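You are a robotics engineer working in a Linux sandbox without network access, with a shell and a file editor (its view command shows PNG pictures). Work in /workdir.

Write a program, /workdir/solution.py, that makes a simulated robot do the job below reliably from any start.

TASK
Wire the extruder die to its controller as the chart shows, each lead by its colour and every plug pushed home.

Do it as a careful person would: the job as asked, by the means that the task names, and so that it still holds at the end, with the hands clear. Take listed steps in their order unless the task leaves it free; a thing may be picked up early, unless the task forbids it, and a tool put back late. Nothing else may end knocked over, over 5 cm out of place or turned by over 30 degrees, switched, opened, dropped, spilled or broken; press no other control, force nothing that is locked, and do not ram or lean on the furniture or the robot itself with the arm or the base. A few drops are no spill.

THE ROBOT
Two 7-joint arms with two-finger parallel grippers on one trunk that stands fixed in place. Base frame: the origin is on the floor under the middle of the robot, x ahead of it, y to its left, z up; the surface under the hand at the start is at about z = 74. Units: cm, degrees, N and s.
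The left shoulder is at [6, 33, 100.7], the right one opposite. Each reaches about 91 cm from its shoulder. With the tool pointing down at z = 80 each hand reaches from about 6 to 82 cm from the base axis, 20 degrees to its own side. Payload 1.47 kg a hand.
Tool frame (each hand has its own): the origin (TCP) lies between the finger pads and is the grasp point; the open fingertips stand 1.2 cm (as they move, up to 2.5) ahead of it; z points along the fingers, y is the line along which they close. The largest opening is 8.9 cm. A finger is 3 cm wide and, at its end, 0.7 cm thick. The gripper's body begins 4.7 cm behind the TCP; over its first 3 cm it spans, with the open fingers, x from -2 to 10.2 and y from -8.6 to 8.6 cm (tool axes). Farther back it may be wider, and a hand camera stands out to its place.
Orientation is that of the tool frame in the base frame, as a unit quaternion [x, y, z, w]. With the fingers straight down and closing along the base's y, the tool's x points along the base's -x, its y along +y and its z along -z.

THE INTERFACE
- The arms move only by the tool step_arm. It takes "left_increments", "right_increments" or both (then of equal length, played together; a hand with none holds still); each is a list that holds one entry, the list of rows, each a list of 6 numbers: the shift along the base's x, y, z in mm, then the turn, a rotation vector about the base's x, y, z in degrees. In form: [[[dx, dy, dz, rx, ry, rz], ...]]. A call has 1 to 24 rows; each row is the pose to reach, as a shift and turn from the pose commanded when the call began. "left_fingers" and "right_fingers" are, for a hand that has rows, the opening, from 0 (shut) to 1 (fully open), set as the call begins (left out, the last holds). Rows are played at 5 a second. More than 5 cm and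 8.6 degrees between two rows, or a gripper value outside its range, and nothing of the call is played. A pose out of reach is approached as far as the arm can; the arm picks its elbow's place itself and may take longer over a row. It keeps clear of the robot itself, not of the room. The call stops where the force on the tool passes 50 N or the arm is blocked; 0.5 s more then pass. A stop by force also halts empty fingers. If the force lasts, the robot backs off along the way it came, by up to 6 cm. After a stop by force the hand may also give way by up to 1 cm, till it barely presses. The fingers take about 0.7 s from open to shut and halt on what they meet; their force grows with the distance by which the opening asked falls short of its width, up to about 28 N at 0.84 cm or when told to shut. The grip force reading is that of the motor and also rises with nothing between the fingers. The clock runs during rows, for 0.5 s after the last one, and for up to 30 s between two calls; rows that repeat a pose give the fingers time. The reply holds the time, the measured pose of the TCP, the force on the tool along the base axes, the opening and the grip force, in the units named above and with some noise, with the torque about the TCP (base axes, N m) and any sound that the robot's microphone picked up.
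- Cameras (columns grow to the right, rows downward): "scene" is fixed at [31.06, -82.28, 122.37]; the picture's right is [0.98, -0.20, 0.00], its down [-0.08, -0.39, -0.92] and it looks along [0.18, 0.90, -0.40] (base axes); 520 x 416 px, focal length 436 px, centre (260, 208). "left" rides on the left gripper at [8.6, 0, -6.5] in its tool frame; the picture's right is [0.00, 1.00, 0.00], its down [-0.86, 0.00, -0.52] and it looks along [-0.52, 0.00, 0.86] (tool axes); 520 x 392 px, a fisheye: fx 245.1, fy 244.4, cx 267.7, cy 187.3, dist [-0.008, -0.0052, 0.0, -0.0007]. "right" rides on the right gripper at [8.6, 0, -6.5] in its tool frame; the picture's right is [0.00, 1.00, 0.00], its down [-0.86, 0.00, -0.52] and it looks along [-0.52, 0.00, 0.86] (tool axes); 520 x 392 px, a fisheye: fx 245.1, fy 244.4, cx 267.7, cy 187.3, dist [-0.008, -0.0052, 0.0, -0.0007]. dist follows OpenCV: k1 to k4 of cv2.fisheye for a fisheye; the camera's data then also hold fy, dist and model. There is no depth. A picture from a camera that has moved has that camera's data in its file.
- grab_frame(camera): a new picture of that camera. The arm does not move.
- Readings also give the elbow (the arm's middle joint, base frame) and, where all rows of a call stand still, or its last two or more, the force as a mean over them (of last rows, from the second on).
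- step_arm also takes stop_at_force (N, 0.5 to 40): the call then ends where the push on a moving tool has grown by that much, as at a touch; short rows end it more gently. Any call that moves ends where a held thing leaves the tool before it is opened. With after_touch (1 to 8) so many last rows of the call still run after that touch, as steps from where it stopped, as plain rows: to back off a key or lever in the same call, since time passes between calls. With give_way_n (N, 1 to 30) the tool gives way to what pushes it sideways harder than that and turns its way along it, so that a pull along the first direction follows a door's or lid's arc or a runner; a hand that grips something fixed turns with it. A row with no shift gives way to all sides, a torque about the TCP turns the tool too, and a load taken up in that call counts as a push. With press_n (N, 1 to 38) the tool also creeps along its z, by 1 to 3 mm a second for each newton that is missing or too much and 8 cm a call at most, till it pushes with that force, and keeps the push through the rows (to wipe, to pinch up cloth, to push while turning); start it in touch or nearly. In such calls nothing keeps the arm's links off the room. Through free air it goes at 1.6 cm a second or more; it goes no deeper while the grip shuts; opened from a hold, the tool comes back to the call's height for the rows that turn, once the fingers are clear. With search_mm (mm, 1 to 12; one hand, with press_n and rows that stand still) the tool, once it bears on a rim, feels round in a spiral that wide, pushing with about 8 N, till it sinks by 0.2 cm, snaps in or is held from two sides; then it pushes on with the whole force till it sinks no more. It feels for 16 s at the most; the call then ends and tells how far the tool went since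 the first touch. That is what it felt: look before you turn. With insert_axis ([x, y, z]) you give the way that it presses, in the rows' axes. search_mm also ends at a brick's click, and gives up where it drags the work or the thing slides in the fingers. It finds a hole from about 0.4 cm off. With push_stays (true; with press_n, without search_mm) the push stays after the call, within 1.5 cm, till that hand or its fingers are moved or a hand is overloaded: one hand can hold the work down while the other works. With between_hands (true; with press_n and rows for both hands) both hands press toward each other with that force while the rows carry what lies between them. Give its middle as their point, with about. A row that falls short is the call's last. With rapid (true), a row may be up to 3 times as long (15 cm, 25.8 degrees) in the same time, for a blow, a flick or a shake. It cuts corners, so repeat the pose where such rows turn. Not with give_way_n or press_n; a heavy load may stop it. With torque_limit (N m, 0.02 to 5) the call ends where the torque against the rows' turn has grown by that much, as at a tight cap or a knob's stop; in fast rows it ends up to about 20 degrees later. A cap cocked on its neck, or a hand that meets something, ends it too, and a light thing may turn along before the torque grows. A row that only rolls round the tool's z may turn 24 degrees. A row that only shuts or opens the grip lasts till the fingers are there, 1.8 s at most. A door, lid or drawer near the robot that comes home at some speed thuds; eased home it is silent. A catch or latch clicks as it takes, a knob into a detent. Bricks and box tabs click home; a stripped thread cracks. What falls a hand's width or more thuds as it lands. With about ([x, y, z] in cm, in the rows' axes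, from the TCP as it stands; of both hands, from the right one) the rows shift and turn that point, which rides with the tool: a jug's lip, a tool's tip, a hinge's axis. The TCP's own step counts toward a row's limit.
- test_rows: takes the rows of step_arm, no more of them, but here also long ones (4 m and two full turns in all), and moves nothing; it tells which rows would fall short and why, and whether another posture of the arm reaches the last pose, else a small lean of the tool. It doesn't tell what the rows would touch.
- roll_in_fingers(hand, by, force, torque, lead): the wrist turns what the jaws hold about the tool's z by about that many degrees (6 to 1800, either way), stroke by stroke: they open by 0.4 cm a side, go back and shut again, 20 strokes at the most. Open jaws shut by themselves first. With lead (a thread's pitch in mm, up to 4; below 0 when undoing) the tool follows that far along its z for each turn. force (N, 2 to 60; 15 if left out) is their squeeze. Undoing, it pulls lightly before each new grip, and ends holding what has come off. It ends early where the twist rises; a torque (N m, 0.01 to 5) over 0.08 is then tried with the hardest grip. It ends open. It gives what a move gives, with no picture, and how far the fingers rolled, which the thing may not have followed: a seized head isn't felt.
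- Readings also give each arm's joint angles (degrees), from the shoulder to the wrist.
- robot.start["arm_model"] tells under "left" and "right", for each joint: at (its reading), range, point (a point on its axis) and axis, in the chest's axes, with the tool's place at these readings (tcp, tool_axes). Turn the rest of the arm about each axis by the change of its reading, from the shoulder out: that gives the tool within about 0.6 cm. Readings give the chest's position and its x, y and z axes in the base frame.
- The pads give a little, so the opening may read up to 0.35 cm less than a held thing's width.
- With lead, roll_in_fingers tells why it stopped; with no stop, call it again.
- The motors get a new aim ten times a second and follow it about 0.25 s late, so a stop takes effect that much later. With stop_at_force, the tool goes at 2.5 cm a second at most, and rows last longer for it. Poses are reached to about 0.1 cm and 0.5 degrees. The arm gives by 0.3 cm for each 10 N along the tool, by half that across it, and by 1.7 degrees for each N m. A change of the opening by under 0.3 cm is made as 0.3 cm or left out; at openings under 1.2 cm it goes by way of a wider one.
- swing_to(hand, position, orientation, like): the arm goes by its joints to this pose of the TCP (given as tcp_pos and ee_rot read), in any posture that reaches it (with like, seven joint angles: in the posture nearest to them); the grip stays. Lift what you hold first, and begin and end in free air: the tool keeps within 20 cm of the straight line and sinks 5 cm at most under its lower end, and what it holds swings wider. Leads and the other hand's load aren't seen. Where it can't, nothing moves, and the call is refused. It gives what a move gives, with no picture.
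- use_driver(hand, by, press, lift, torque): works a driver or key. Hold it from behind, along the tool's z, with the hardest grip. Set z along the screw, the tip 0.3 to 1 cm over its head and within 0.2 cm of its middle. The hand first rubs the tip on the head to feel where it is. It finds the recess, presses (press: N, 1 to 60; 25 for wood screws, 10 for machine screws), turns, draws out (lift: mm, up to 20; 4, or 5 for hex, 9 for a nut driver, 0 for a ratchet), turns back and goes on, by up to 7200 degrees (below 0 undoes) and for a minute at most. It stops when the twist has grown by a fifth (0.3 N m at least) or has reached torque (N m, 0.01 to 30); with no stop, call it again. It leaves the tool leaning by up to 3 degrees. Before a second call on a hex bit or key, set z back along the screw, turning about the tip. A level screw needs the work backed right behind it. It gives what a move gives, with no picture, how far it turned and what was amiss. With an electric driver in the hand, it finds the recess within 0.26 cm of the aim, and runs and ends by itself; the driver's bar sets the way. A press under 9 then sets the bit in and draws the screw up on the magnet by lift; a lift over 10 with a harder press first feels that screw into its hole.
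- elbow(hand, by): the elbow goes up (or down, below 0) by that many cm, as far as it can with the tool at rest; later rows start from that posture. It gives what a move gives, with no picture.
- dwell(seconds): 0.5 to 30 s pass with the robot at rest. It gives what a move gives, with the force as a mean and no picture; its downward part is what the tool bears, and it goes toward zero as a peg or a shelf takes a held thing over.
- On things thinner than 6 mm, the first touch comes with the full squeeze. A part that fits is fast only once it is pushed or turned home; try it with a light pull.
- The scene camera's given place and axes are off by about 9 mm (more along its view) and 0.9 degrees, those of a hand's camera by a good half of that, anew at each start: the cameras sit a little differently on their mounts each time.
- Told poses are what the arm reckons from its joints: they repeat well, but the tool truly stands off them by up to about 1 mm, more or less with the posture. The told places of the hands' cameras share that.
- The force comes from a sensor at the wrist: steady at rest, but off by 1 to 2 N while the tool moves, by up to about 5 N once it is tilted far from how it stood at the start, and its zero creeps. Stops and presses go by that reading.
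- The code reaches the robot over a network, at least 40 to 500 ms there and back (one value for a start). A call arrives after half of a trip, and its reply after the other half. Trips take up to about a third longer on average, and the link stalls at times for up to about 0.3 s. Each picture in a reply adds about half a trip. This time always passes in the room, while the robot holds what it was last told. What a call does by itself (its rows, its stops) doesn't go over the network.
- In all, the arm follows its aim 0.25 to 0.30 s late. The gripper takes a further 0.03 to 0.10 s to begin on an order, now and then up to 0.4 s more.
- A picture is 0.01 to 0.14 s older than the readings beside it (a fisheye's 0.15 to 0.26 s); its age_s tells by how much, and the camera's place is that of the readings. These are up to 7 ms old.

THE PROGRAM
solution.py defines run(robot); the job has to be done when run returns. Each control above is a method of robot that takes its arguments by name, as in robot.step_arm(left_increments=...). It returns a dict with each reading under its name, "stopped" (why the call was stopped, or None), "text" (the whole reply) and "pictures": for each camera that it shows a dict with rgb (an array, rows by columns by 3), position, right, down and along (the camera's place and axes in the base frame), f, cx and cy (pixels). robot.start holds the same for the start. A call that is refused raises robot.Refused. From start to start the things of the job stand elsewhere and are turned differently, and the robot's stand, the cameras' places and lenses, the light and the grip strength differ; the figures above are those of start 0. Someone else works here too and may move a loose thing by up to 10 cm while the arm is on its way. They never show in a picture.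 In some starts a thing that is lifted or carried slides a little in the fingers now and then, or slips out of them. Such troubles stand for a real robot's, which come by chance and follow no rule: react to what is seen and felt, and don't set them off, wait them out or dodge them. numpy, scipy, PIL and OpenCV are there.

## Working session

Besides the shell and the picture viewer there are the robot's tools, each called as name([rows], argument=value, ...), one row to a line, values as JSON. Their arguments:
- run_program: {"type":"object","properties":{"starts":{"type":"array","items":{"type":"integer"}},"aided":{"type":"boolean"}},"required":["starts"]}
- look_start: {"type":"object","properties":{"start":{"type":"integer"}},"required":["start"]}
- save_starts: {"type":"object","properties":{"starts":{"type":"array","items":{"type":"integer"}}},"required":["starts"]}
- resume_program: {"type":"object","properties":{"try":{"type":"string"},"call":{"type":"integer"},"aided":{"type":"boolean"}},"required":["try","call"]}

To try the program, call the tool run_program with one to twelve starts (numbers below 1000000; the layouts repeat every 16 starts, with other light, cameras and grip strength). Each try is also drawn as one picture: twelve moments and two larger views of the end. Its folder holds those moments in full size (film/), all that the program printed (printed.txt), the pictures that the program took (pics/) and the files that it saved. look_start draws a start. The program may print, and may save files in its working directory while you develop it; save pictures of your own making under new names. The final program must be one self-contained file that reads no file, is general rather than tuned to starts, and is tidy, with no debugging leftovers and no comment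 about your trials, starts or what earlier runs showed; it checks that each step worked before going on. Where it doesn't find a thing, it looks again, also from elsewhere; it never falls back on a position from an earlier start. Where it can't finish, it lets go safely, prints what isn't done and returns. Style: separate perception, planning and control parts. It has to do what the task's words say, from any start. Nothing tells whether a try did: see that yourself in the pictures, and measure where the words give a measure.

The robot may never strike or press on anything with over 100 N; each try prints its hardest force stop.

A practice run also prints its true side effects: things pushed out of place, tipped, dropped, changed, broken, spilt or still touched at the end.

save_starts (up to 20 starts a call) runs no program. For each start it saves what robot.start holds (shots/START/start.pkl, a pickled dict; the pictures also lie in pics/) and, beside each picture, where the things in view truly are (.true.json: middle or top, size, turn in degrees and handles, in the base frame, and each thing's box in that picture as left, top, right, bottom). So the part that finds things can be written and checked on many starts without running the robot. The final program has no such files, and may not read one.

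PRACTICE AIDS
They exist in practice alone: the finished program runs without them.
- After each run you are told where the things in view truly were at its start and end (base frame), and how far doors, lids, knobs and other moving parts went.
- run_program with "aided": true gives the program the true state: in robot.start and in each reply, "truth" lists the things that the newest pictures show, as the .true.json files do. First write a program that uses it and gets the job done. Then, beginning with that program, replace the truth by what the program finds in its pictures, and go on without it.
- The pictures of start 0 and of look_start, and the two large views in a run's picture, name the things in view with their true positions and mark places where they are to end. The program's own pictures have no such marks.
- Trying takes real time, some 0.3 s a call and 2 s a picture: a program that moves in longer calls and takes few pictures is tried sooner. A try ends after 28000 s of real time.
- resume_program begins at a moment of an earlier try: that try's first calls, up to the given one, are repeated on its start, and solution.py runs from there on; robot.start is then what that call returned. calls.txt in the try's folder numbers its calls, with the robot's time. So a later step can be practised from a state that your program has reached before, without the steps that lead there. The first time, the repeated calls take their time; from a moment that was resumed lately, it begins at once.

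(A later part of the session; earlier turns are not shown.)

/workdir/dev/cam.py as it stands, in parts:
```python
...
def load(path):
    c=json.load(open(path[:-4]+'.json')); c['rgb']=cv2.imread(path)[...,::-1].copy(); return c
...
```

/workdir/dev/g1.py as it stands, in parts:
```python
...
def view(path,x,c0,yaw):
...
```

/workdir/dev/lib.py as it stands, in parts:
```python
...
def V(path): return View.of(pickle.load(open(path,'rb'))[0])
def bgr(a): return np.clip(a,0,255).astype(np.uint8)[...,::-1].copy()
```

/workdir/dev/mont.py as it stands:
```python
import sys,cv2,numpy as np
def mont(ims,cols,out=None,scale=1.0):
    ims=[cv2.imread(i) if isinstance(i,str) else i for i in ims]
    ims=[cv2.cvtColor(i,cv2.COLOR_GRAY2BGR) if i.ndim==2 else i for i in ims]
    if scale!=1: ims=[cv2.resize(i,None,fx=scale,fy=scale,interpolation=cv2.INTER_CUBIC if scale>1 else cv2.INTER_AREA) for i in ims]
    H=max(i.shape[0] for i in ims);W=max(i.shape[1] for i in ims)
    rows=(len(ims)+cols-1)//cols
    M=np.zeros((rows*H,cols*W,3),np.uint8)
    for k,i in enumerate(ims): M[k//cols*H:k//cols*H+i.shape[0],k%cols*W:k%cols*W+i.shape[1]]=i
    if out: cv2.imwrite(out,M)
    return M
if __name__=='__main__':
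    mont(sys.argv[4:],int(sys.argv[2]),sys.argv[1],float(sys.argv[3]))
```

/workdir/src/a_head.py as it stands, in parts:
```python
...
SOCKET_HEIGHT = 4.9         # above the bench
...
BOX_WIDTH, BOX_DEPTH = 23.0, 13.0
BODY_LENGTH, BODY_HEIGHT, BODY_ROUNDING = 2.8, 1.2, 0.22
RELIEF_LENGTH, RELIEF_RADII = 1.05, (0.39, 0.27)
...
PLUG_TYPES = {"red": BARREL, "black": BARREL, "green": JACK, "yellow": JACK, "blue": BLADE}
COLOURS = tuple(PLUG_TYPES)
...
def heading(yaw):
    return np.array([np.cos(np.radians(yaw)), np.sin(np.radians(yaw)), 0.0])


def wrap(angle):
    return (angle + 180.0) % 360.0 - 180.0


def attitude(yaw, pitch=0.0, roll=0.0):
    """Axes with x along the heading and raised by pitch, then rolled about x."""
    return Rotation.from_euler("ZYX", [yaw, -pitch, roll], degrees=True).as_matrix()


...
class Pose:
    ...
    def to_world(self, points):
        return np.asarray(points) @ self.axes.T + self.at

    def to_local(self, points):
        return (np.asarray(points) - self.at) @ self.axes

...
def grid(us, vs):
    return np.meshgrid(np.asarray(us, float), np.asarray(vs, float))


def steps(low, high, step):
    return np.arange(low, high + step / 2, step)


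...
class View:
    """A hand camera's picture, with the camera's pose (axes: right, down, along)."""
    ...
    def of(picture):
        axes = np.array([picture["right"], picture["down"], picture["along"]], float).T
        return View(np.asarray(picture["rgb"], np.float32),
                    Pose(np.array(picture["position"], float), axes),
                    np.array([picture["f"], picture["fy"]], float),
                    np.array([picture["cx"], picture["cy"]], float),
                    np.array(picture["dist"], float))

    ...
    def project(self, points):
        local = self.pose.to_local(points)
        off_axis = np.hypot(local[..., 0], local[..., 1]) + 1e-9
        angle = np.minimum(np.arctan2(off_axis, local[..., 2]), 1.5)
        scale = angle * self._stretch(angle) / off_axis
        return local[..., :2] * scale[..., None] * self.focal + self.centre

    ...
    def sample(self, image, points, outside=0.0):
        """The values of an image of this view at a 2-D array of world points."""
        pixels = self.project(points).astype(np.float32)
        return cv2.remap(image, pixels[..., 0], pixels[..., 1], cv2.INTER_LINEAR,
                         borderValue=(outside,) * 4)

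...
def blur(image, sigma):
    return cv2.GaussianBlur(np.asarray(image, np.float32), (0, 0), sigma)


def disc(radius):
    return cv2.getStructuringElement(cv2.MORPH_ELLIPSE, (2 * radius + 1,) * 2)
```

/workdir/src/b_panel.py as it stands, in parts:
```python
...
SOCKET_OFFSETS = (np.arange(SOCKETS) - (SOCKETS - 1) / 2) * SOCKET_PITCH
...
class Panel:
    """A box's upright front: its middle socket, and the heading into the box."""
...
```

```bash
cd /workdir && cat src/b_panel.py && cat dev/lib.py && cat dev/base.py && cat dev/t_panel.py
```

```text
# ----------------------------------------------------------------------------
# Perception: the socket panels
# ----------------------------------------------------------------------------
SOCKET_OFFSETS = (np.arange(SOCKETS) - (SOCKETS - 1) / 2) * SOCKET_PITCH


@dataclass(frozen=True)
class Panel:
    """A box's upright front: its middle socket, and the heading into the box."""
    middle: np.ndarray
    yaw: float

    @property
    def inward(self):
        return heading(self.yaw)

    def at(self, right, up=0.0, out=0.0):
        """Points by their place on the panel, as seen from the front."""
        right, up, out = (np.asarray(v, float)[..., None] for v in (right, up, out))
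        return self.middle + right * heading(self.yaw - 90) + up * UP - out * self.inward

    def socket(self, index):
        return self.at(SOCKET_OFFSETS[index])


def dark_spots(view):
    """Pixels of small round spots that are darker than their surroundings."""
    log_grey = np.log(view.grey + 8.0)
    roundness = np.zeros_like(log_grey)
    for sigma in (1.2, 2.0):
        smooth = blur(log_grey, sigma)
        xx, yy, xy = (cv2.Sobel(smooth, -1, *order) / 4 for order in ((2, 0), (0, 2), (1, 1)))
        weaker_bend = (xx + yy) / 2 - np.hypot((xx - yy) / 2, xy)
        roundness = np.maximum(roundness, weaker_bend * sigma ** 2)
    peaks = (roundness == cv2.dilate(roundness, disc(3))) & (roundness > 0.011) & (view.grey > 20)
    return np.argwhere(peaks)[:, ::-1]


def panel_likeness(view, panel):
    """How clearly the view shows a row of holes with labels above and a blank face below."""
    right, up = grid(steps(-10, 10, 0.125), steps(-3.0, 2.6, 0.125))
    face = blur(view.sample(view.grey, panel.at(right, up)), 1.0)
    shade = blur(np.median(face[up[:, 0] < 0.7], axis=0)[None], 8.0)
    darkness = 1 - face / (shade + 1.0)
    aside = np.abs(right[..., None] - SOCKET_OFFSETS)
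    blank = (up < -1.1) | ((up < 0.5) & (aside.min(axis=2) > 1.2))
    detail = darkness - blur(darkness, 5.0)
    holes = sorted(detail[(aside[..., k] < 0.35) & (np.abs(up) < 0.35)].max() for k in range(SOCKETS))
    labels = darkness[(aside.min(axis=2) < 0.8) & (up > 1.3)].mean()
    if labels < 0.04:
        return 0.0
    return (holes[0] + holes[1]) / 2 / (detail[blank].std() + 0.004)


def find_panels(view, bench_z):
    """The panels in a view, as (likeness, panel), best first."""
    eye = view.pose.at
    spots = view.on_level(dark_spots(view), bench_z + SOCKET_HEIGHT)
    spots = spots[np.linalg.norm(spots - eye, axis=1) < 65]
    if len(spots) < SOCKETS:
        return []
    tree = cKDTree(spots)
    found = []
    span = SOCKET_OFFSETS[-1] - SOCKET_OFFSETS[0]
    for i, j in tree.query_pairs(span * 1.15):
        left, right = sorted((spots[i], spots[j]), key=lambda spot: -spot[1])
        across = right - left
        yaw = np.degrees(np.arctan2(across[1], across[0])) + 90
        scale = span / np.linalg.norm(across)
        if abs(scale - 1) * (eye[2] - left[2]) > 2.0 or abs(yaw) > 45:
            continue
        misses = tree.query(left + np.outer([0.25, 0.5, 0.75], across))[0]
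        if np.sort(misses)[1] < 0.45:
            panel = Panel(eye + ((left + right) / 2 - eye) * scale, yaw)
            found.append((panel_likeness(view, panel), panel))
    return distinct_panels(found)


def distinct_panels(found):
    kept = []
    for likeness, panel in sorted(found, key=lambda entry: -entry[0]):
        if likeness > 4.0 and all(np.linalg.norm(panel.middle - other.middle) > 18 for _, other in kept):
            kept.append((likeness, panel))
    return kept


def find_hole(view, panel, index, within):
    """The pixel and the area of a socket's mouth near its expected place, or None."""
    cell = 0.05
    right, up = grid(steps(-1.9, 1.9, cell), steps(-1.6, 1.6, cell))
    patch = blur(view.sample(view.grey, panel.at(right + SOCKET_OFFSETS[index], up)), 1.5)
    shade = blur(cv2.morphologyEx(patch, cv2.MORPH_CLOSE, np.ones((25, 25))), 6.0)
    darkness = 1 - patch / (shade + 1e-3)
    darkness -= np.median(darkness)
    blobs, count = ndimage.label(darkness > 0.13)
    best = None
    for blob in (blobs == k + 1 for k in range(count)):
        depth = darkness[blob].max()
        core = blob & (darkness > depth / 2)
        size = np.array([np.ptp(right[core]), np.ptp(up[core])])
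        if depth < 0.18 or size.min() < 0.2 or size[0] > 1.7 or size[1] > 1.1:
            continue
        around = cv2.dilate(core.astype(np.uint8), disc(9)).astype(bool)
        ring = around & ~cv2.dilate(core.astype(np.uint8), disc(6)).astype(bool)
        if patch[ring].min() < 0.78 * patch[ring].max() or patch[ring].min() < 25:
            continue
        weight = np.clip(darkness - depth / 4, 0, None) * around
        spot = np.array([(weight * right).sum(), (weight * up).sum()]) / weight.sum()
        if np.linalg.norm(spot) < within:
            within = np.linalg.norm(spot)
            best = view.project(panel.at(spot[0] + SOCKET_OFFSETS[index], spot[1])), core.sum() * cell ** 2
    return best


def fit_panel(views, panel, mount, refit_mount):
    """Fit a panel's place, and if asked the camera's mount, to the holes in the views.

    Returns the panel, the mount and the holes that agree, as (view, socket, area).
    """
    def unpack(x):
        return Panel(np.array([x[0], x[1], panel.middle[2]]), x[2]), x[3:] if refit_mount else mount

    def errors(x, holes):
        fitted, fitted_mount = unpack(x)
        seen = [view.remounted(fitted_mount).project(fitted.at(SOCKET_OFFSETS)) for view in views]
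        pixels = [seen[v][k] - pixel for v, k, (pixel, _) in holes]
        return np.concatenate(pixels + [(x - first) * stiffness])

    first = np.array([*panel.middle[:2], panel.yaw, *(mount if refit_mount else ())])
    stiffness = np.array([0.05, 0.05, 0.05] + [0.3] * (len(first) - 3))
    x, holes = first, []
    for within in (1.2, 0.7, 0.3):
        fitted, fitted_mount = unpack(x)
        holes = [(v, k, find_hole(view.remounted(fitted_mount), fitted, k, within))
                 for v, view in enumerate(views) for k in range(SOCKETS)]
        holes = [hole for hole in holes if hole[2] is not None]
        x = least_squares(errors, x, args=(holes,), loss="soft_l1", f_scale=0.5).x
    misses = np.linalg.norm(errors(x, holes)[:2 * len(holes)].reshape(-1, 2), axis=1)
    return (*unpack(x), [(v, k, area) for (v, k, (_, area)), miss in zip(holes, misses) if miss < 1.5])

import sys,glob,pickle,json,time,os
sys.path.insert(0,'/workdir/dev')
from mont import mont
SRC=''.join(open(f).read() for f in sorted(glob.glob('/workdir/src/*.py')))
open('/tmp/sol.py','w').write(SRC); sys.path.insert(0,'/tmp')
from sol import *
import sol
np.set_printoptions(precision=2,suppress=True,linewidth=200)
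def V(path): return View.of(pickle.load(open(path,'rb'))[0])
def bgr(a): return np.clip(a,0,255).astype(np.uint8)[...,::-1].copy()
import numpy as np, cv2, time, pickle
from scipy.spatial.transform import Rotation as Rot
LOG=open('log.txt','w',buffering=1)
def log(*a): print(*a,file=LOG)
def tool_R(yaw, tilt):
    R0 = np.array([[-1.,0,0],[0,1,0],[0,0,-1]])
    return Rot.from_euler('z', yaw, degrees=True).as_matrix() @ Rot.from_euler('y', -tilt, degrees=True).as_matrix() @ R0
def hd(yaw): return np.array([np.cos(np.radians(yaw)),np.sin(np.radians(yaw)),0])
class Rig:
    def __init__(s, robot):
        s.r = robot; s.last = robot.start; s.n=0
    def pose(s, h):
        return np.array(s.last[h+'_tcp_pos'],float), Rot.from_quat(s.last[h+'_ee_rot']).as_matrix()
    def rows(s, h, p, R, step=4.0, turn=8.0, n=None):
        p0,R0 = s.pose(h)
        d = np.array(p,float)-p0; w = Rot.from_matrix(R@R0.T).as_rotvec(degrees=True)
        if n is None: n = max(1,int(np.ceil(max(np.linalg.norm(d)/step, np.linalg.norm(w)/turn))))
        return [list(map(float,np.r_[d*10*k/n, w*k/n])) for k in range(1,n+1)]
    def show(s,h,tag):
        L=s.last; q,Q=s.pose(h)
        extra=[l for l in L['text'].split('\n') if not l.startswith(('left','right','chest','clock'))]
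        log(tag,h[0],q,'tilt %.1f'%np.degrees(np.arcsin(-Q[2,0])),'F',L[h+'_contact_force'],'gap',L[h+'_finger_gap'],'t',L['clock'],[e.split('): ')[-1][:110] for e in extra])
    def raw(s,h,rows,fingers=None,tag='raw',**kw):
        a={h+'_increments':[[list(map(float,r)) for r in rows]]}
        if fingers is not None: a[h+'_fingers']=fingers
        s.last=s.r.step_arm(**a,**kw); s.show(h,tag); return s.last
    def move(s, h, p, R, fingers=None, step=4.0, **kw):
        rows = s.rows(h,p,R,step)
        if len(rows)>23:
            s.raw(h,rows[:20],fingers)
            return s.move(h,p,R,fingers,step,**kw)
        return s.raw(h,rows+[rows[-1]],fingers,tag='move '+str(np.round(p,2)),**kw)
    def grab(s,c,name=None):
        r=s.r.grab_frame(camera=c); s.last={**s.last,**{k:v for k,v in r.items() if k in ('truth','clock')}}
        p=r['pictures'][c]
        if name: pickle.dump((p,{k:v for k,v in s.last.items() if k!='pictures'}),open(name+'.pkl','wb')); cv2.imwrite(name+'.png',p['rgb'][...,::-1])
        return p
from lib import *
for d in sorted(glob.glob('/workdir/runs/008_start*')):
    T={t['name']:t for t in pickle.load(open(d+'/truth.pkl','rb'))}
    tr=[np.array(T[n]['centre'])[:2]-6.5*heading(T[n]['yaw']+90)[:2] for n in ('extruder die','heater controller') if n in T]
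    o=[]
    for n in ['ol','or','pl','pr','ch']:
        t=time.time(); f=find_panels(V(f'{d}/{n}.pkl'),74.0)
        o.append(n+':'+' '.join('%.0f(%.1f)'%(s,min(np.linalg.norm(p.middle[:2]-q) for q in tr)) for s,p in f))
    print(d[-2:],len(tr),' | '.join(o),'%.2f'%(time.time()-t))
for i in range(16):
    d=pickle.load(open(f'/workdir/shots/{i}/start.pkl','rb'))
    print(i,[[(round(float(s)),p.middle[:2].round(1).tolist(),round(p.yaw)) for s,p in find_panels(View.of(d['pictures'][h]),74.)] for h in ('left','right')])
```

```bash
cd /workdir && cat dev/e6.py && cat dev/t_col.py && cat dev/mont.py && ls runs runs/008_start17 runs/003_start0 runs/002_start0 runs/005_start0 | head -150; nproc; free -g
```

```text
def both(g,pl,Rl,pr,Rr,f):
    n=max(len(g.rows('left',pl,Rl)),len(g.rows('right',pr,Rr)))
    a=g.rows('left',pl,Rl,n=n); b=g.rows('right',pr,Rr,n=n)
    g.last=g.r.step_arm(left_increments=[a+[a[-1]]*2],right_increments=[b+[b[-1]]*2],left_fingers=f,right_fingers=f)
    g.show('left','both'); g.show('right','both')
def run(robot):
    g=Rig(robot); T={}
    def grab(h,n):
        g.grab(h,n)
        for t in g.last['truth']: T[(t['name'],tuple(t['centre']))]=t
    both(g,[44,27,104],tool_R(0,-12),[44,-17,104],tool_R(0,-12),0.0); grab('left','ol'); grab('right','or')
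    both(g,[41,22,92],tool_R(0,20),[41,-11,92],tool_R(0,20),1.0); grab('left','pl'); grab('right','pr')
    both(g,[35,40,104],tool_R(0,0),[52,-3,108],tool_R(0,50),1.0); grab('right','ch')
    pickle.dump(list(T.values()),open('truth.pkl','wb'))
    if abs(robot.start['left_tcp_pos'][0]-35.35)<0.1:
        g.move('right',[35,-15,104],tool_R(30,20))
        g.move('left',[42,18,92],tool_R(90,0),fingers=0.3)
        g.move('right',[40,-6,96],tool_R(80,45))
        for k,f in enumerate([0.15,0.3,0.5]):
            g.raw('left',[[0]*6]*3,f); g.grab('right',f'front{k}')
from lib import *
import collections
S=collections.defaultdict(list)
def add(v,T):
    for t in T:
        if 'plug' in t['name']:
            c=np.array(t['centre']); 
            if np.linalg.norm(c-v.pose.at)>48: continue
            u=v.project(c).round().astype(int)
            if not(12<u[0]<508 and 12<u[1]<245): continue
            P=v.rgb[u[1]-10:u[1]+11,u[0]-10:u[0]+11]; bg=np.percentile(P.reshape(-1,3),85,axis=0)
            Q=blur(P,1.0)/bg; k=np.unravel_index(Q.min(2).argmin(),Q.shape[:2]); S[t['name']].append(np.r_[Q[k],bg])
for d in sorted(glob.glob('/workdir/runs/008_start*')):
    T=pickle.load(open(d+'/truth.pkl','rb'))
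    for n in ['ol','or','pl','pr']: add(V(f'{d}/{n}.pkl'),T)
for i in range(16):
    d=pickle.load(open(f'/workdir/shots/{i}/start.pkl','rb'))
    for h in ('left','right'): add(View.of(d['pictures'][h]),json.load(open(f'/workdir/shots/{i}/pics/000_{h}.true.json'))['things'])
for k,a in S.items():
    a=np.array(a); print(k,len(a),'\n',np.percentile(a,[3,25,50,75,97],axis=0))
import sys,cv2,numpy as np
def mont(ims,cols,out=None,scale=1.0):
    ims=[cv2.imread(i) if isinstance(i,str) else i for i in ims]
    ims=[cv2.cvtColor(i,cv2.COLOR_GRAY2BGR) if i.ndim==2 else i for i in ims]
    if scale!=1: ims=[cv2.resize(i,None,fx=scale,fy=scale,interpolation=cv2.INTER_CUBIC if scale>1 else cv2.INTER_AREA) for i in ims]
    H=max(i.shape[0] for i in ims);W=max(i.shape[1] for i in ims)
    rows=(len(ims)+cols-1)//cols
    M=np.zeros((rows*H,cols*W,3),np.uint8)
    for k,i in enumerate(ims): M[k//cols*H:k//cols*H+i.shape[0],k%cols*W:k%cols*W+i.shape[1]]=i
    if out: cv2.imwrite(out,M)
    return M
if __name__=='__main__':
    mont(sys.argv[4:],int(sys.argv[2]),sys.argv[1],float(sys.argv[3]))
runs:
002_start0
003_start0
003_start16
003_start32
004_start0
005_start0
006_start0
007_start0
008_start17
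008_start18
008_start19
008_start20
008_start21
008_start22
008_start23
008_start24
008_start25
008_start26
008_start29
008_start48

runs/002_start0:
c1.pkl
c1.png
c2.pkl
c2.png
c3.pkl
c3.png
calls.txt
d1.pkl
d1.png
d2.pkl
d2.png
d3.pkl
d3.png
film
film.png
p1.pkl
p1.png
p2.pkl
p2.png
p3.pkl
p3.png
p4.pkl
p4.png
p5.pkl
p5.png
pics
printed.txt
s1.pkl
s1.png
s2.pkl
s2.png
solution.py

runs/003_start0:
calls.txt
film
film.png
left0.pkl
left0.png
left1.pkl
left1.png
left10.pkl
left10.png
left11.pkl
left11.png
left12.pkl
left12.png
left2.pkl
left2.png
left3.pkl
left3.png
left4.pkl
left4.png
left5.pkl
left5.png
left6.pkl
left6.png
left7.pkl
left7.png
left8.pkl
left8.png
left9.pkl
left9.png
pics
printed.txt
right0.pkl
right0.png
right1.pkl
right1.png
right10.pkl
right10.png
right11.pkl
right11.png
right12.pkl
right12.png
right2.pkl
right2.png
right3.pkl
right3.png
right4.pkl
right4.png
right5.pkl
right5.png
right6.pkl
right6.png
right7.pkl
right7.png
right8.pkl
right8.png
right9.pkl
right9.png
s.pkl
s.png
side0.pkl
side0.png
side1.pkl
side1.png
solution.py

runs/005_start0:
blackleft0.pkl
blackleft0.png
blackleft1.pkl
blackleft1.png
blackleft2.pkl
blackleft2.png
blackleft3.pkl
blackleft3.png
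blackleft4.pkl
blackleft4.png
blackleft5.pkl
blackleft5.png
blackleft6.pkl
blackleft6.png
blackleft7.pkl
blackleft7.png
blackleft8.pkl
blackleft8.png
blackleft9.pkl
blackleft9.png
blackright0.pkl
blackright0.png
blackright1.pkl
blackright1.png
blackright2.pkl
blackright2.png
blackright3.pkl
2
               total        used        free      shared  buff/cache   available
Mem:               3           0           3           0           0           3
Swap:              0           0           0
```

View /workdir/start0/pics/000_scene.png

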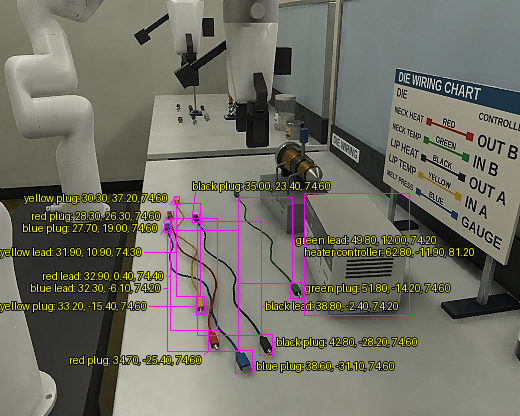

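```bash
cd /workdir && python3 dev/mont.py /tmp/m.png 3 1.0 runs/008_start25/{ol,or,ch,pl,pr}.png runs/002_start0/c1.png
```

```text
(no output)
```

View /tmp/m.png

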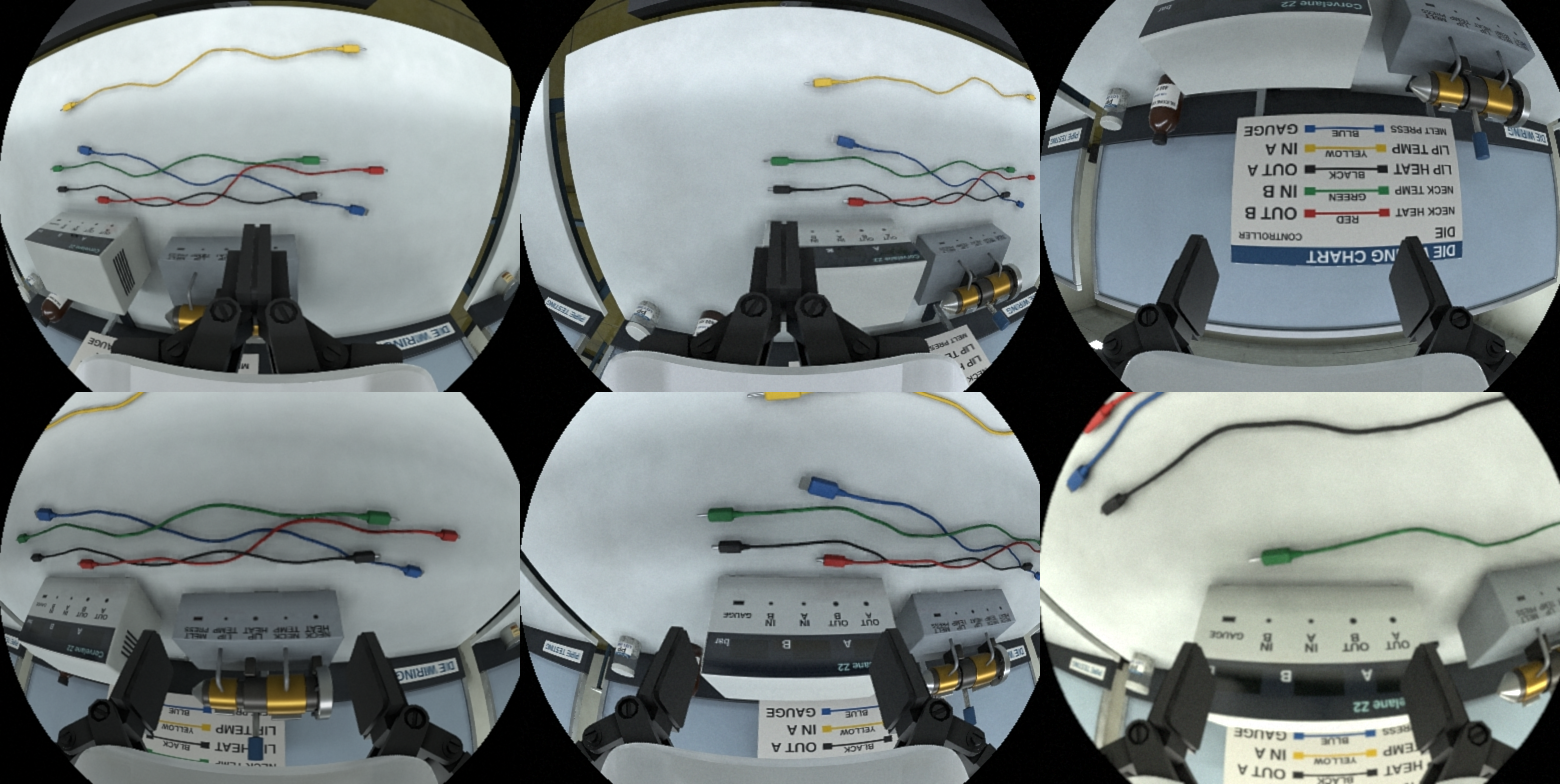

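```bash
cd /workdir && cat > src/c_plug.py <<'EOF'
# ----------------------------------------------------------------------------
# Perception: leads and plugs
# ----------------------------------------------------------------------------
TINTS = {"red": (0.70, 0.26, 0.25), "green": (0.23, 0.45, 0.28),
         "yellow": (0.89, 0.76, 0.29), "blue": (0.23, 0.35, 0.53)}


@dataclass(frozen=True)
class Plug:
    """A plug by the middle of its body and the way its pin points."""
    colour: str
    middle: np.ndarray
    yaw: float
    pitch: float = 0.0

    @property
    def kind(self):
        return PLUG_TYPES[self.colour]

    @property
    def pose(self):
        return Pose(self.middle, attitude(self.yaw, self.pitch))

    def body(self):
        half = np.array([BODY_LENGTH, self.kind.width, BODY_HEIGHT]) / 2
        signs = np.array(list(itertools.product((-1, 1), repeat=3)))
        return self.pose.to_world(np.concatenate(
            [signs * (half - BODY_ROUNDING * inset) for inset in 0.8 * (1 - np.eye(3))]))

    def relief(self):
        ring = np.array([heading(angle) for angle in range(0, 360, 45)])[:, [2, 0, 1]]
        ends = (-BODY_LENGTH / 2, -BODY_LENGTH / 2 - RELIEF_LENGTH)
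        return self.pose.to_world(np.concatenate(
            [ring * radius + [end, 0, 0] for end, radius in zip(ends, RELIEF_RADII)]))


def colour_shares(view):
    """For each lead colour, an image that is 1 where the view shows that colour."""
    rgb = blur(view.rgb, 0.7) + 4.0
    grey = rgb.mean(axis=2)
    ratios = rgb / grey[..., None]
    neutral = (np.abs(ratios - 1).max(axis=2) < 0.15) & (grey > 60) & (rgb.max(axis=2) < 250)
    if neutral.any():
        ratios = ratios / np.median(ratios[neutral], axis=0)
    chroma = ratios / ratios.mean(axis=2, keepdims=True) - 1
    saturation = np.linalg.norm(chroma, axis=2) + 1e-6
    surround = blur(cv2.morphologyEx(grey, cv2.MORPH_CLOSE, np.ones((45, 45))), 5.0)
    lightness = grey / surround
    shares = {}
    for colour, tint in TINTS.items():
        pure = np.array(tint) / np.mean(tint) - 1
        amount = chroma @ pure / (pure @ pure)
        likeness = amount * np.linalg.norm(pure) / saturation
        shares[colour] = ramp(amount, 0.15, 0.65) * ramp(likeness, 0.78, 0.9) * ramp(grey, 12, 20)
    shares["black"] = ramp(lightness, 0.6, 0.3) * ramp(saturation, 0.3, 0.17)
    return {colour: share.astype(np.float32) for colour, share in shares.items()}
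EOF
cat >> src/a_head.py <<'EOF'
def ramp(values, zero, one):
    return np.clip((values - zero) / (one - zero), 0.0, 1.0)


EOF
python3 - <<'EOF'
import re
s=open('/workdir/src/a_head.py').read()
s=s.replace("(2 * radius + 1,) * 2)\ndef ramp","(2 * radius + 1,) * 2)\n\n\ndef ramp").replace("(2 * radius + 1,) * 2)\n\ndef ramp","(2 * radius + 1,) * 2)\n\n\ndef ramp")
open('/workdir/src/a_head.py','w').write(s)
EOF
tail -12 src/a_head.py
cat > dev/t_sh.py <<'EOF'
from lib import *
PAL={'red':(255,0,0),'green':(0,200,0),'yellow':(255,220,0),'blue':(0,80,255),'black':(0,0,0)}
def shimg(S):
    im=np.full(S['red'].shape+(3,),255.)
    for c in ['black','red','green','yellow','blue']: im=im*(1-S[c][...,None])+np.array(PAL[c])*S[c][...,None]
    return bgr(im)
if __name__=='__main__':
    ims=[]
    for f in sys.argv[1:]:
        v=V(f); t=time.time(); S=colour_shares(v); print(time.time()-t)
        ims+= [bgr(v.rgb)[:260],shimg(S)[:260]]
    mont(ims,4,'/tmp/m.png')
EOF
cd dev && python3 t_sh.py ../runs/008_start{17,18,19,20,29}/ol.pkl ../runs/008_start{21,25}/pr.pkl ../runs/002_start0/c2.pkl
```

```text
def blur(image, sigma):
    return cv2.GaussianBlur(np.asarray(image, np.float32), (0, 0), sigma)


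def disc(radius):
    return cv2.getStructuringElement(cv2.MORPH_ELLIPSE, (2 * radius + 1,) * 2)


def ramp(values, zero, one):
    return np.clip((values - zero) / (one - zero), 0.0, 1.0)


0.06347846984863281
0.04608964920043945
0.04541611671447754
0.04282665252685547
0.03958535194396973
0.04197359085083008
0.04268598556518555
0.04241585731506348
```

View /tmp/m.png

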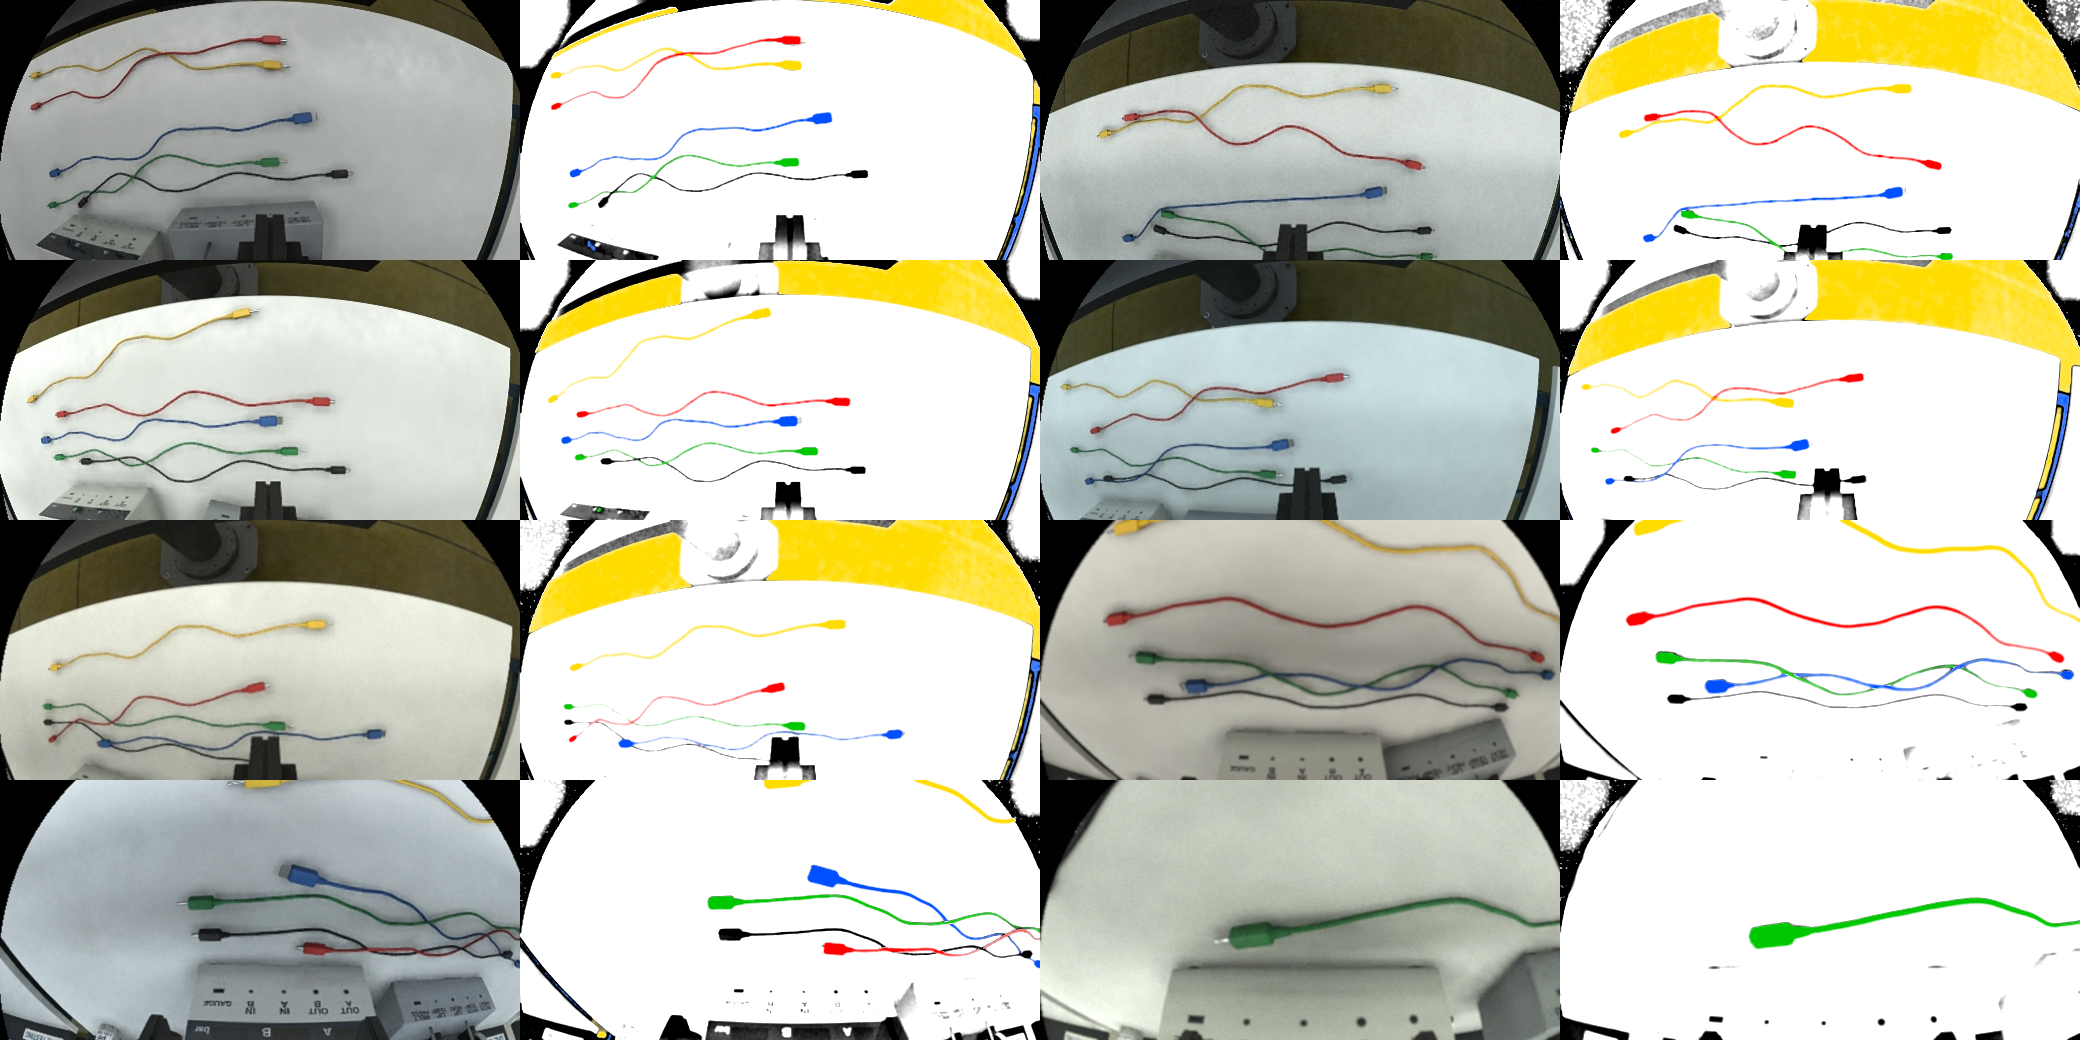

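```bash
cd /workdir && cat >> src/a_head.py <<'EOF'
def inside_by(outline, pixels):
    """How far the pixels lie inside the convex hull of the outline's points."""
    hull = outline[cv2.convexHull(outline.astype(np.float32), returnPoints=False)[:, 0]]
    normals = (np.roll(hull, -1, axis=0) - hull)[:, ::-1] * [-1, 1]
    normals /= np.linalg.norm(normals, axis=1, keepdims=True) + 1e-9
    return (pixels @ normals.T - (hull * normals).sum(axis=1)).min(axis=-1)


@dataclass(frozen=True)
class Block:
    """A box with its sides along the axes of a pose."""
    pose: Pose
    low: tuple
    high: tuple

    def corners(self, margin=0.0):
        spans = zip(np.subtract(self.low, margin), np.add(self.high, margin))
        return self.pose.to_world(np.array(list(itertools.product(*spans))))

    def edge_points(self, spacing=0.7):
        ticks = [np.linspace(a, b, 2 + int((b - a) / spacing)) for a, b in zip(self.low, self.high)]
        points = np.stack(np.meshgrid(*ticks), axis=-1).reshape(-1, 3)
        on_faces = (points == self.low) | (points == self.high)
        return self.pose.to_world(points[on_faces.sum(axis=1) >= 2])

    def distance(self, points):
        """From the surface, below 0 inside."""
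        local = self.pose.to_local(points)
        beyond = np.maximum(self.low - local, local - self.high)
        return np.linalg.norm(np.maximum(beyond, 0), axis=-1) + np.minimum(beyond.max(axis=-1), 0)


def fingertip_reach(gap):
    """How far the fingertips, which swing on links, stand ahead of the TCP."""
    return np.sqrt(5.5 ** 2 - (gap / 2 - 0.89) ** 2) - 3.0


def hand_blocks(tool, gap):
    """The shape of a hand: the fingers' parts first, then its body, camera and wrist."""
    tip, half = fingertip_reach(gap), gap / 2
    blocks = []
    for side in (-1, 1):
        for depth, thickness, back, front in ((1.5, 0.75, tip - 1.5, tip), (1.5, 1.4, tip - 3.5, tip - 1.5),
                                              (1.8, 2.6, tip - 4.8, tip - 3.5), (1.8, 4.1, -8.0, tip - 4.8)):
            inner, outer = sorted((side * half, side * (half + thickness)))
            blocks.append(Block(tool, (-depth, inner, back), (depth, outer, front)))
    return blocks + [Block(tool, (-3.0, -5.3, -16.0), (3.0, 5.3, -5.0)),
                     Block(tool, (-5.7, -3.0, -13.0), (0.0, 3.0, -8.0)),
                     Block(tool, (0.0, -2.0, -13.0), (11.0, 2.0, -5.5)),
                     Block(tool, (-5.0, -5.0, -28.0), (5.0, 5.0, -16.0))]


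EOF
python3 - <<'EOF'
p='/workdir/src/b_panel.py'
s=open(p).read()
s=s.replace('''        return self.at(SOCKET_OFFSETS[index])

''','''        return self.at(SOCKET_OFFSETS[index])

    def housing(self, height, setback=0.0):
        half = BOX_WIDTH / 2
        return Block(Pose(self.middle, attitude(self.yaw)),
                     (setback, -half, -SOCKET_HEIGHT), (BOX_DEPTH, half, height - SOCKET_HEIGHT))

''')
open(p,'w').write(s)
EOF
cat >> src/c_plug.py <<'EOF'


class Sight:
    """A view sorted by lead colour, without the pixels that the given blocks cover."""

    def __init__(self, view, covers):
        self.view = view
        covered = np.zeros(view.rgb.shape[:2], np.uint8)
        for block in covers:
            points = block.edge_points(1.5)
            points = points[view.pose.to_local(points)[:, 2] > 1.0]
            if len(points):
                cv2.fillConvexPoly(covered, cv2.convexHull(view.project(points).astype(np.int32)), 1)
        self.open = ((cv2.dilate(covered, disc(3)) == 0) & (blur(view.grey, 3.0) > 8)).astype(np.float32)
        self.shares = {colour: share * self.open for colour, share in colour_shares(view).items()}

    def others(self, colour):
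        return np.max([share for name, share in self.shares.items() if name != colour], axis=0)

    def share_at(self, colour, points):
        return self.view.sample(self.shares[colour], points)


def plug_silhouette(view, plug, pixels, swell=0.0):
    depth = np.maximum(*(inside_by(view.project(part), pixels) for part in (plug.body(), plug.relief())))
    return 0.5 + 0.5 * np.tanh((depth + swell) / 1.3)


def plug_window(sight, plug):
    """The pixels round a plug, its colour's share of them and how far each can be trusted."""
    view = sight.view
    outline = view.project(Block(plug.pose, (-1.3, -0.8, -0.3), (1.6, 0.8, 0.3)).corners(0.75))
    low = np.clip(outline.min(axis=0), 0, None).astype(int)
    high = np.minimum(outline.max(axis=0), np.array(view.rgb.shape[1::-1]) - 1).astype(int)
    pixels = np.stack(grid(range(low[0], high[0] + 1), range(low[1], high[1] + 1)), axis=-1).reshape(-1, 2)
    pixels = pixels[inside_by(outline, pixels) > 0]
    at = tuple(pixels.astype(int).T[::-1])
    crossed = blur(sight.others(plug.colour), 0.8)[at] * (0.5 if plug.colour == "black" else 1.0)
    return pixels, sight.shares[plug.colour][at], sight.open[at] * (1 - crossed)


def fit_plug(sights, plug, slack=(1.0, 1.0, 0.01, 20.0, 0.1)):
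    """Fit a plug's outline to the sights; slack is the doubt in x, y, z, yaw and pitch.

    Returns the plug and how well it matches, from 0 to 1.
    """
    def unpack(x):
        change = x[:5] * slack
        return Plug(plug.colour, plug.middle + change[:3], wrap(plug.yaw + change[3]), plug.pitch + change[4])

    def errors(x, windows):
        return np.concatenate([(plug_silhouette(sight.view, unpack(x), pixels, x[5]) - share) * trust
                               for sight, (pixels, share, trust) in zip(sights, windows)] + [x * 0.7])

    x = np.zeros(6)
    for _ in range(2):
        windows = [plug_window(sight, unpack(x)) for sight in sights]
        x = least_squares(errors, x + 1.0, args=(windows,), max_nfev=15).x if False else \
            least_squares(lambda y: errors(y - 1, windows), x + 1, diff_step=1e-3, max_nfev=12, xtol=1e-3).x - 1
    matches = []
    for sight, (pixels, share, trust) in zip(sights, windows):
        model = plug_silhouette(sight.view, unpack(x), pixels, np.clip(x[5], -1, 1))
        whole = cv2.contourArea(cv2.convexHull(sight.view.project(unpack(x).body()).astype(np.float32)))
        union = (np.maximum(model, share) * trust).sum()
        matches.append((np.minimum(model, share) * trust).sum() / max(union, 0.8 * whole))
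    return unpack(x), min(matches)


def cable_behind(sight, plug):
    """How surely a cable of the plug's colour leaves its back."""
    bend, back = grid(steps(-0.16, 0.16, 0.02), steps(0.0, 2.4, 0.2))
    path = np.stack([-BODY_LENGTH / 2 - 0.5 - back, bend * back ** 2, -0.1 * back], axis=-1)
    return sight.share_at(plug.colour, plug.pose.to_world(path)).mean(axis=0).max()


def thick_spots(sight, colour, level):
    """Places on a level where the colour is thicker than a cable and smaller than a hand."""
    cell = 0.15
    eye = sight.view.pose.at
    reach = min(1.2 * (eye[2] - level), 48.0)
    x, y = grid(eye[0] + steps(-reach, reach, cell), eye[1] + steps(-reach, reach, cell))
    points = np.stack([x, y, np.full_like(x, level)], axis=-1)
    share = sight.share_at(colour, points)
    thick = blur(share, 0.45 / cell)
    peaks = (thick == cv2.dilate(thick, np.ones((15, 15)))) & (thick > 0.52)
    peaks &= cv2.blur(share, (41, 41)) < 0.4
    return points[peaks][np.argsort(-thick[peaks])][:8]


def plug_at(sight, colour, spot):
    """The plug that best explains a thick spot, and how well it matches."""
    along, across = grid(steps(-2.2, 2.2, 0.2), steps(-1.1, 1.1, 0.2))
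    template = np.where((np.abs(along) < BODY_LENGTH / 2) & (np.abs(across) < 0.65), 1.0, -0.7)
    flat = np.stack([along, across, np.zeros_like(along)], axis=-1)
    guesses = [Plug(colour, spot + shift * heading(yaw), yaw) for yaw in range(0, 180, 15) for shift in (-0.6, 0, 0.6)]
    guess = max(guesses, key=lambda plug: (sight.share_at(colour, plug.pose.to_world(flat)) * template).sum())
    fits = [fit_plug([sight], replace(guess, yaw=guess.yaw + turn)) for turn in (0, 180)]
    return max(fits, key=lambda fit: fit[1] + 0.3 * cable_behind(sight, fit[0]))


def find_plugs(sight, bench_z, colours=COLOURS):
    """The plugs that lie on the bench, as (plug, match), best first."""
    found = [plug_at(sight, colour, spot) for colour in colours
             for spot in thick_spots(sight, colour, bench_z + BODY_HEIGHT / 2)]
    plugs = []
    for plug, match in sorted(found, key=lambda entry: -entry[1]):
        is_new = all(other.colour != plug.colour or np.linalg.norm(other.middle - plug.middle) > 2.5
                     for other, _ in plugs)
        if match > 0.55 and is_new and cable_behind(sight, plug) > 0.15:
            plugs.append((plug, match))
    return plugs
EOF
python3 - <<'EOF'
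p='/workdir/src/c_plug.py'
s=open(p).read()
s=s.replace('''least_squares(errors, x + 1.0, args=(windows,), max_nfev=15).x if False else \\
            ''','')
open(p,'w').write(s)
EOF
cat > dev/t_plug.py <<'EOF'
from lib import *
def toolpose(R,h): return Pose(np.array(R[h+'_tcp_pos']),Rotation.from_quat(R[h+'_ee_rot']).as_matrix())
def tplug(t):
    c=t['name'].split()[0]; y=t['yaw']+90
    return Plug(c,np.array(t['centre'])+heading(y)*(1-PLUG_TYPES[c].pin)/2,wrap(y))
if __name__=='__main__':
  for d in sorted(glob.glob('/workdir/runs/008_start*')):
    T=pickle.load(open(d+'/truth.pkl','rb')); N={t['name']:t for t in T}
    TP=[tplug(t) for t in T if 'plug' in t['name']]
    covers=[]
    for n,hh in (('extruder die',[(8,0),(16,2)]),('heater controller',[(14.4,0)])):
        t=N[n]; P=Panel(np.r_[(np.array(t['centre'])-6.5*heading(t['yaw']+90))[:2],78.9],t['yaw']+90); covers+=[P.housing(*a) for a in hh]
    for n,h in [('ol','left'),('or','right')]:
        p,R=pickle.load(open(f'{d}/{n}.pkl','rb')); v=View.of(p)
        t=time.time(); s=Sight(v,covers+hand_blocks(toolpose(R,h),R[h+'_finger_gap']+.01)[:9]); F=find_plugs(s,74.0); t=time.time()-t
        o=[]
        for q,m in F:
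            k=min([a for a in TP if a.colour==q.colour],key=lambda a:np.linalg.norm(a.middle-q.middle))
            e=np.linalg.norm(k.middle-q.middle)
            o.append('%s%.0f(%.1f,%.0f)'%(q.colour[:3],m*100,e,wrap(q.yaw-k.yaw))+('!!' if e>2.5 or abs(wrap(q.yaw-k.yaw))>25 else ''))
        miss=[a.colour for a in TP if (a.yaw>0)==(h=='left') and not any(q.colour==a.colour and np.linalg.norm(a.middle-q.middle)<2.5 for q,m in F)]
        print(d[-2:],n,'%.1fs'%t,' '.join(o),'MISS' if miss else '',*miss)
EOF
cd dev && python3 t_plug.py
```

```text
17 ol 1.8s blu84(0.7,-1) yel84(0.7,0) gre81(0.7,-1) red80(0.8,-0) bla77(0.7,-1) bla73(37.6,-37)!! blu73(0.8,-0) bla72(0.9,-1) yel66(16.9,173)!! bla65(40.1,3)!! bla64(44.5,-173)!! yel63(23.9,5)!! bla63(37.2,-24)!! bla62(37.2,-22)!! bla61(38.5,154)!! yel56(21.7,-162)!! yel56(13.7,-162)!! 
17 or 1.6s yel83(0.3,-2) blu82(0.1,0) red82(0.2,-0) gre80(0.1,0) yel78(7.2,-160)!! yel78(0.8,2) bla75(40.9,153)!! red75(0.8,2) bla75(38.6,176)!! gre75(0.9,-2) bla73(46.7,139)!! bla68(36.6,177)!! bla66(32.1,-16)!! bla65(41.5,170)!! bla65(35.0,167)!! bla63(37.0,69)!! MISS black
18 ol 1.0s yel84(0.8,-0) blu82(0.8,-2) red81(0.8,-1) red80(0.8,-1) gre78(1.0,1) gre78(1.0,-0) yel77(1.0,-1) blu75(1.4,1) bla74(52.4,144)!! bla74(0.9,1) bla73(1.1,-0) bla72(51.0,-128)!! bla70(52.4,136)!! 
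18 or 1.3s yel85(0.7,0) red83(0.7,-0) bla80(55.1,137)!! gre78(0.8,1) yel69(47.9,124)!! bla69(58.9,-69)!! bla69(59.8,-77)!! bla67(57.7,115)!! bla67(58.8,118)!! bla64(60.3,119)!! bla61(61.5,133)!! MISS blue blackTraceback (most recent call last):
  File "/workdir/dev/t_plug.py", line 12, in <module>
    t=N[n]; P=Panel(np.r_[(np.array(t['centre'])-6.5*heading(t['yaw']+90))[:2],78.9],t['yaw']+90); covers+=[P.housing(*a) for a in hh]
      ~^^^
KeyError: 'extruder die'
```

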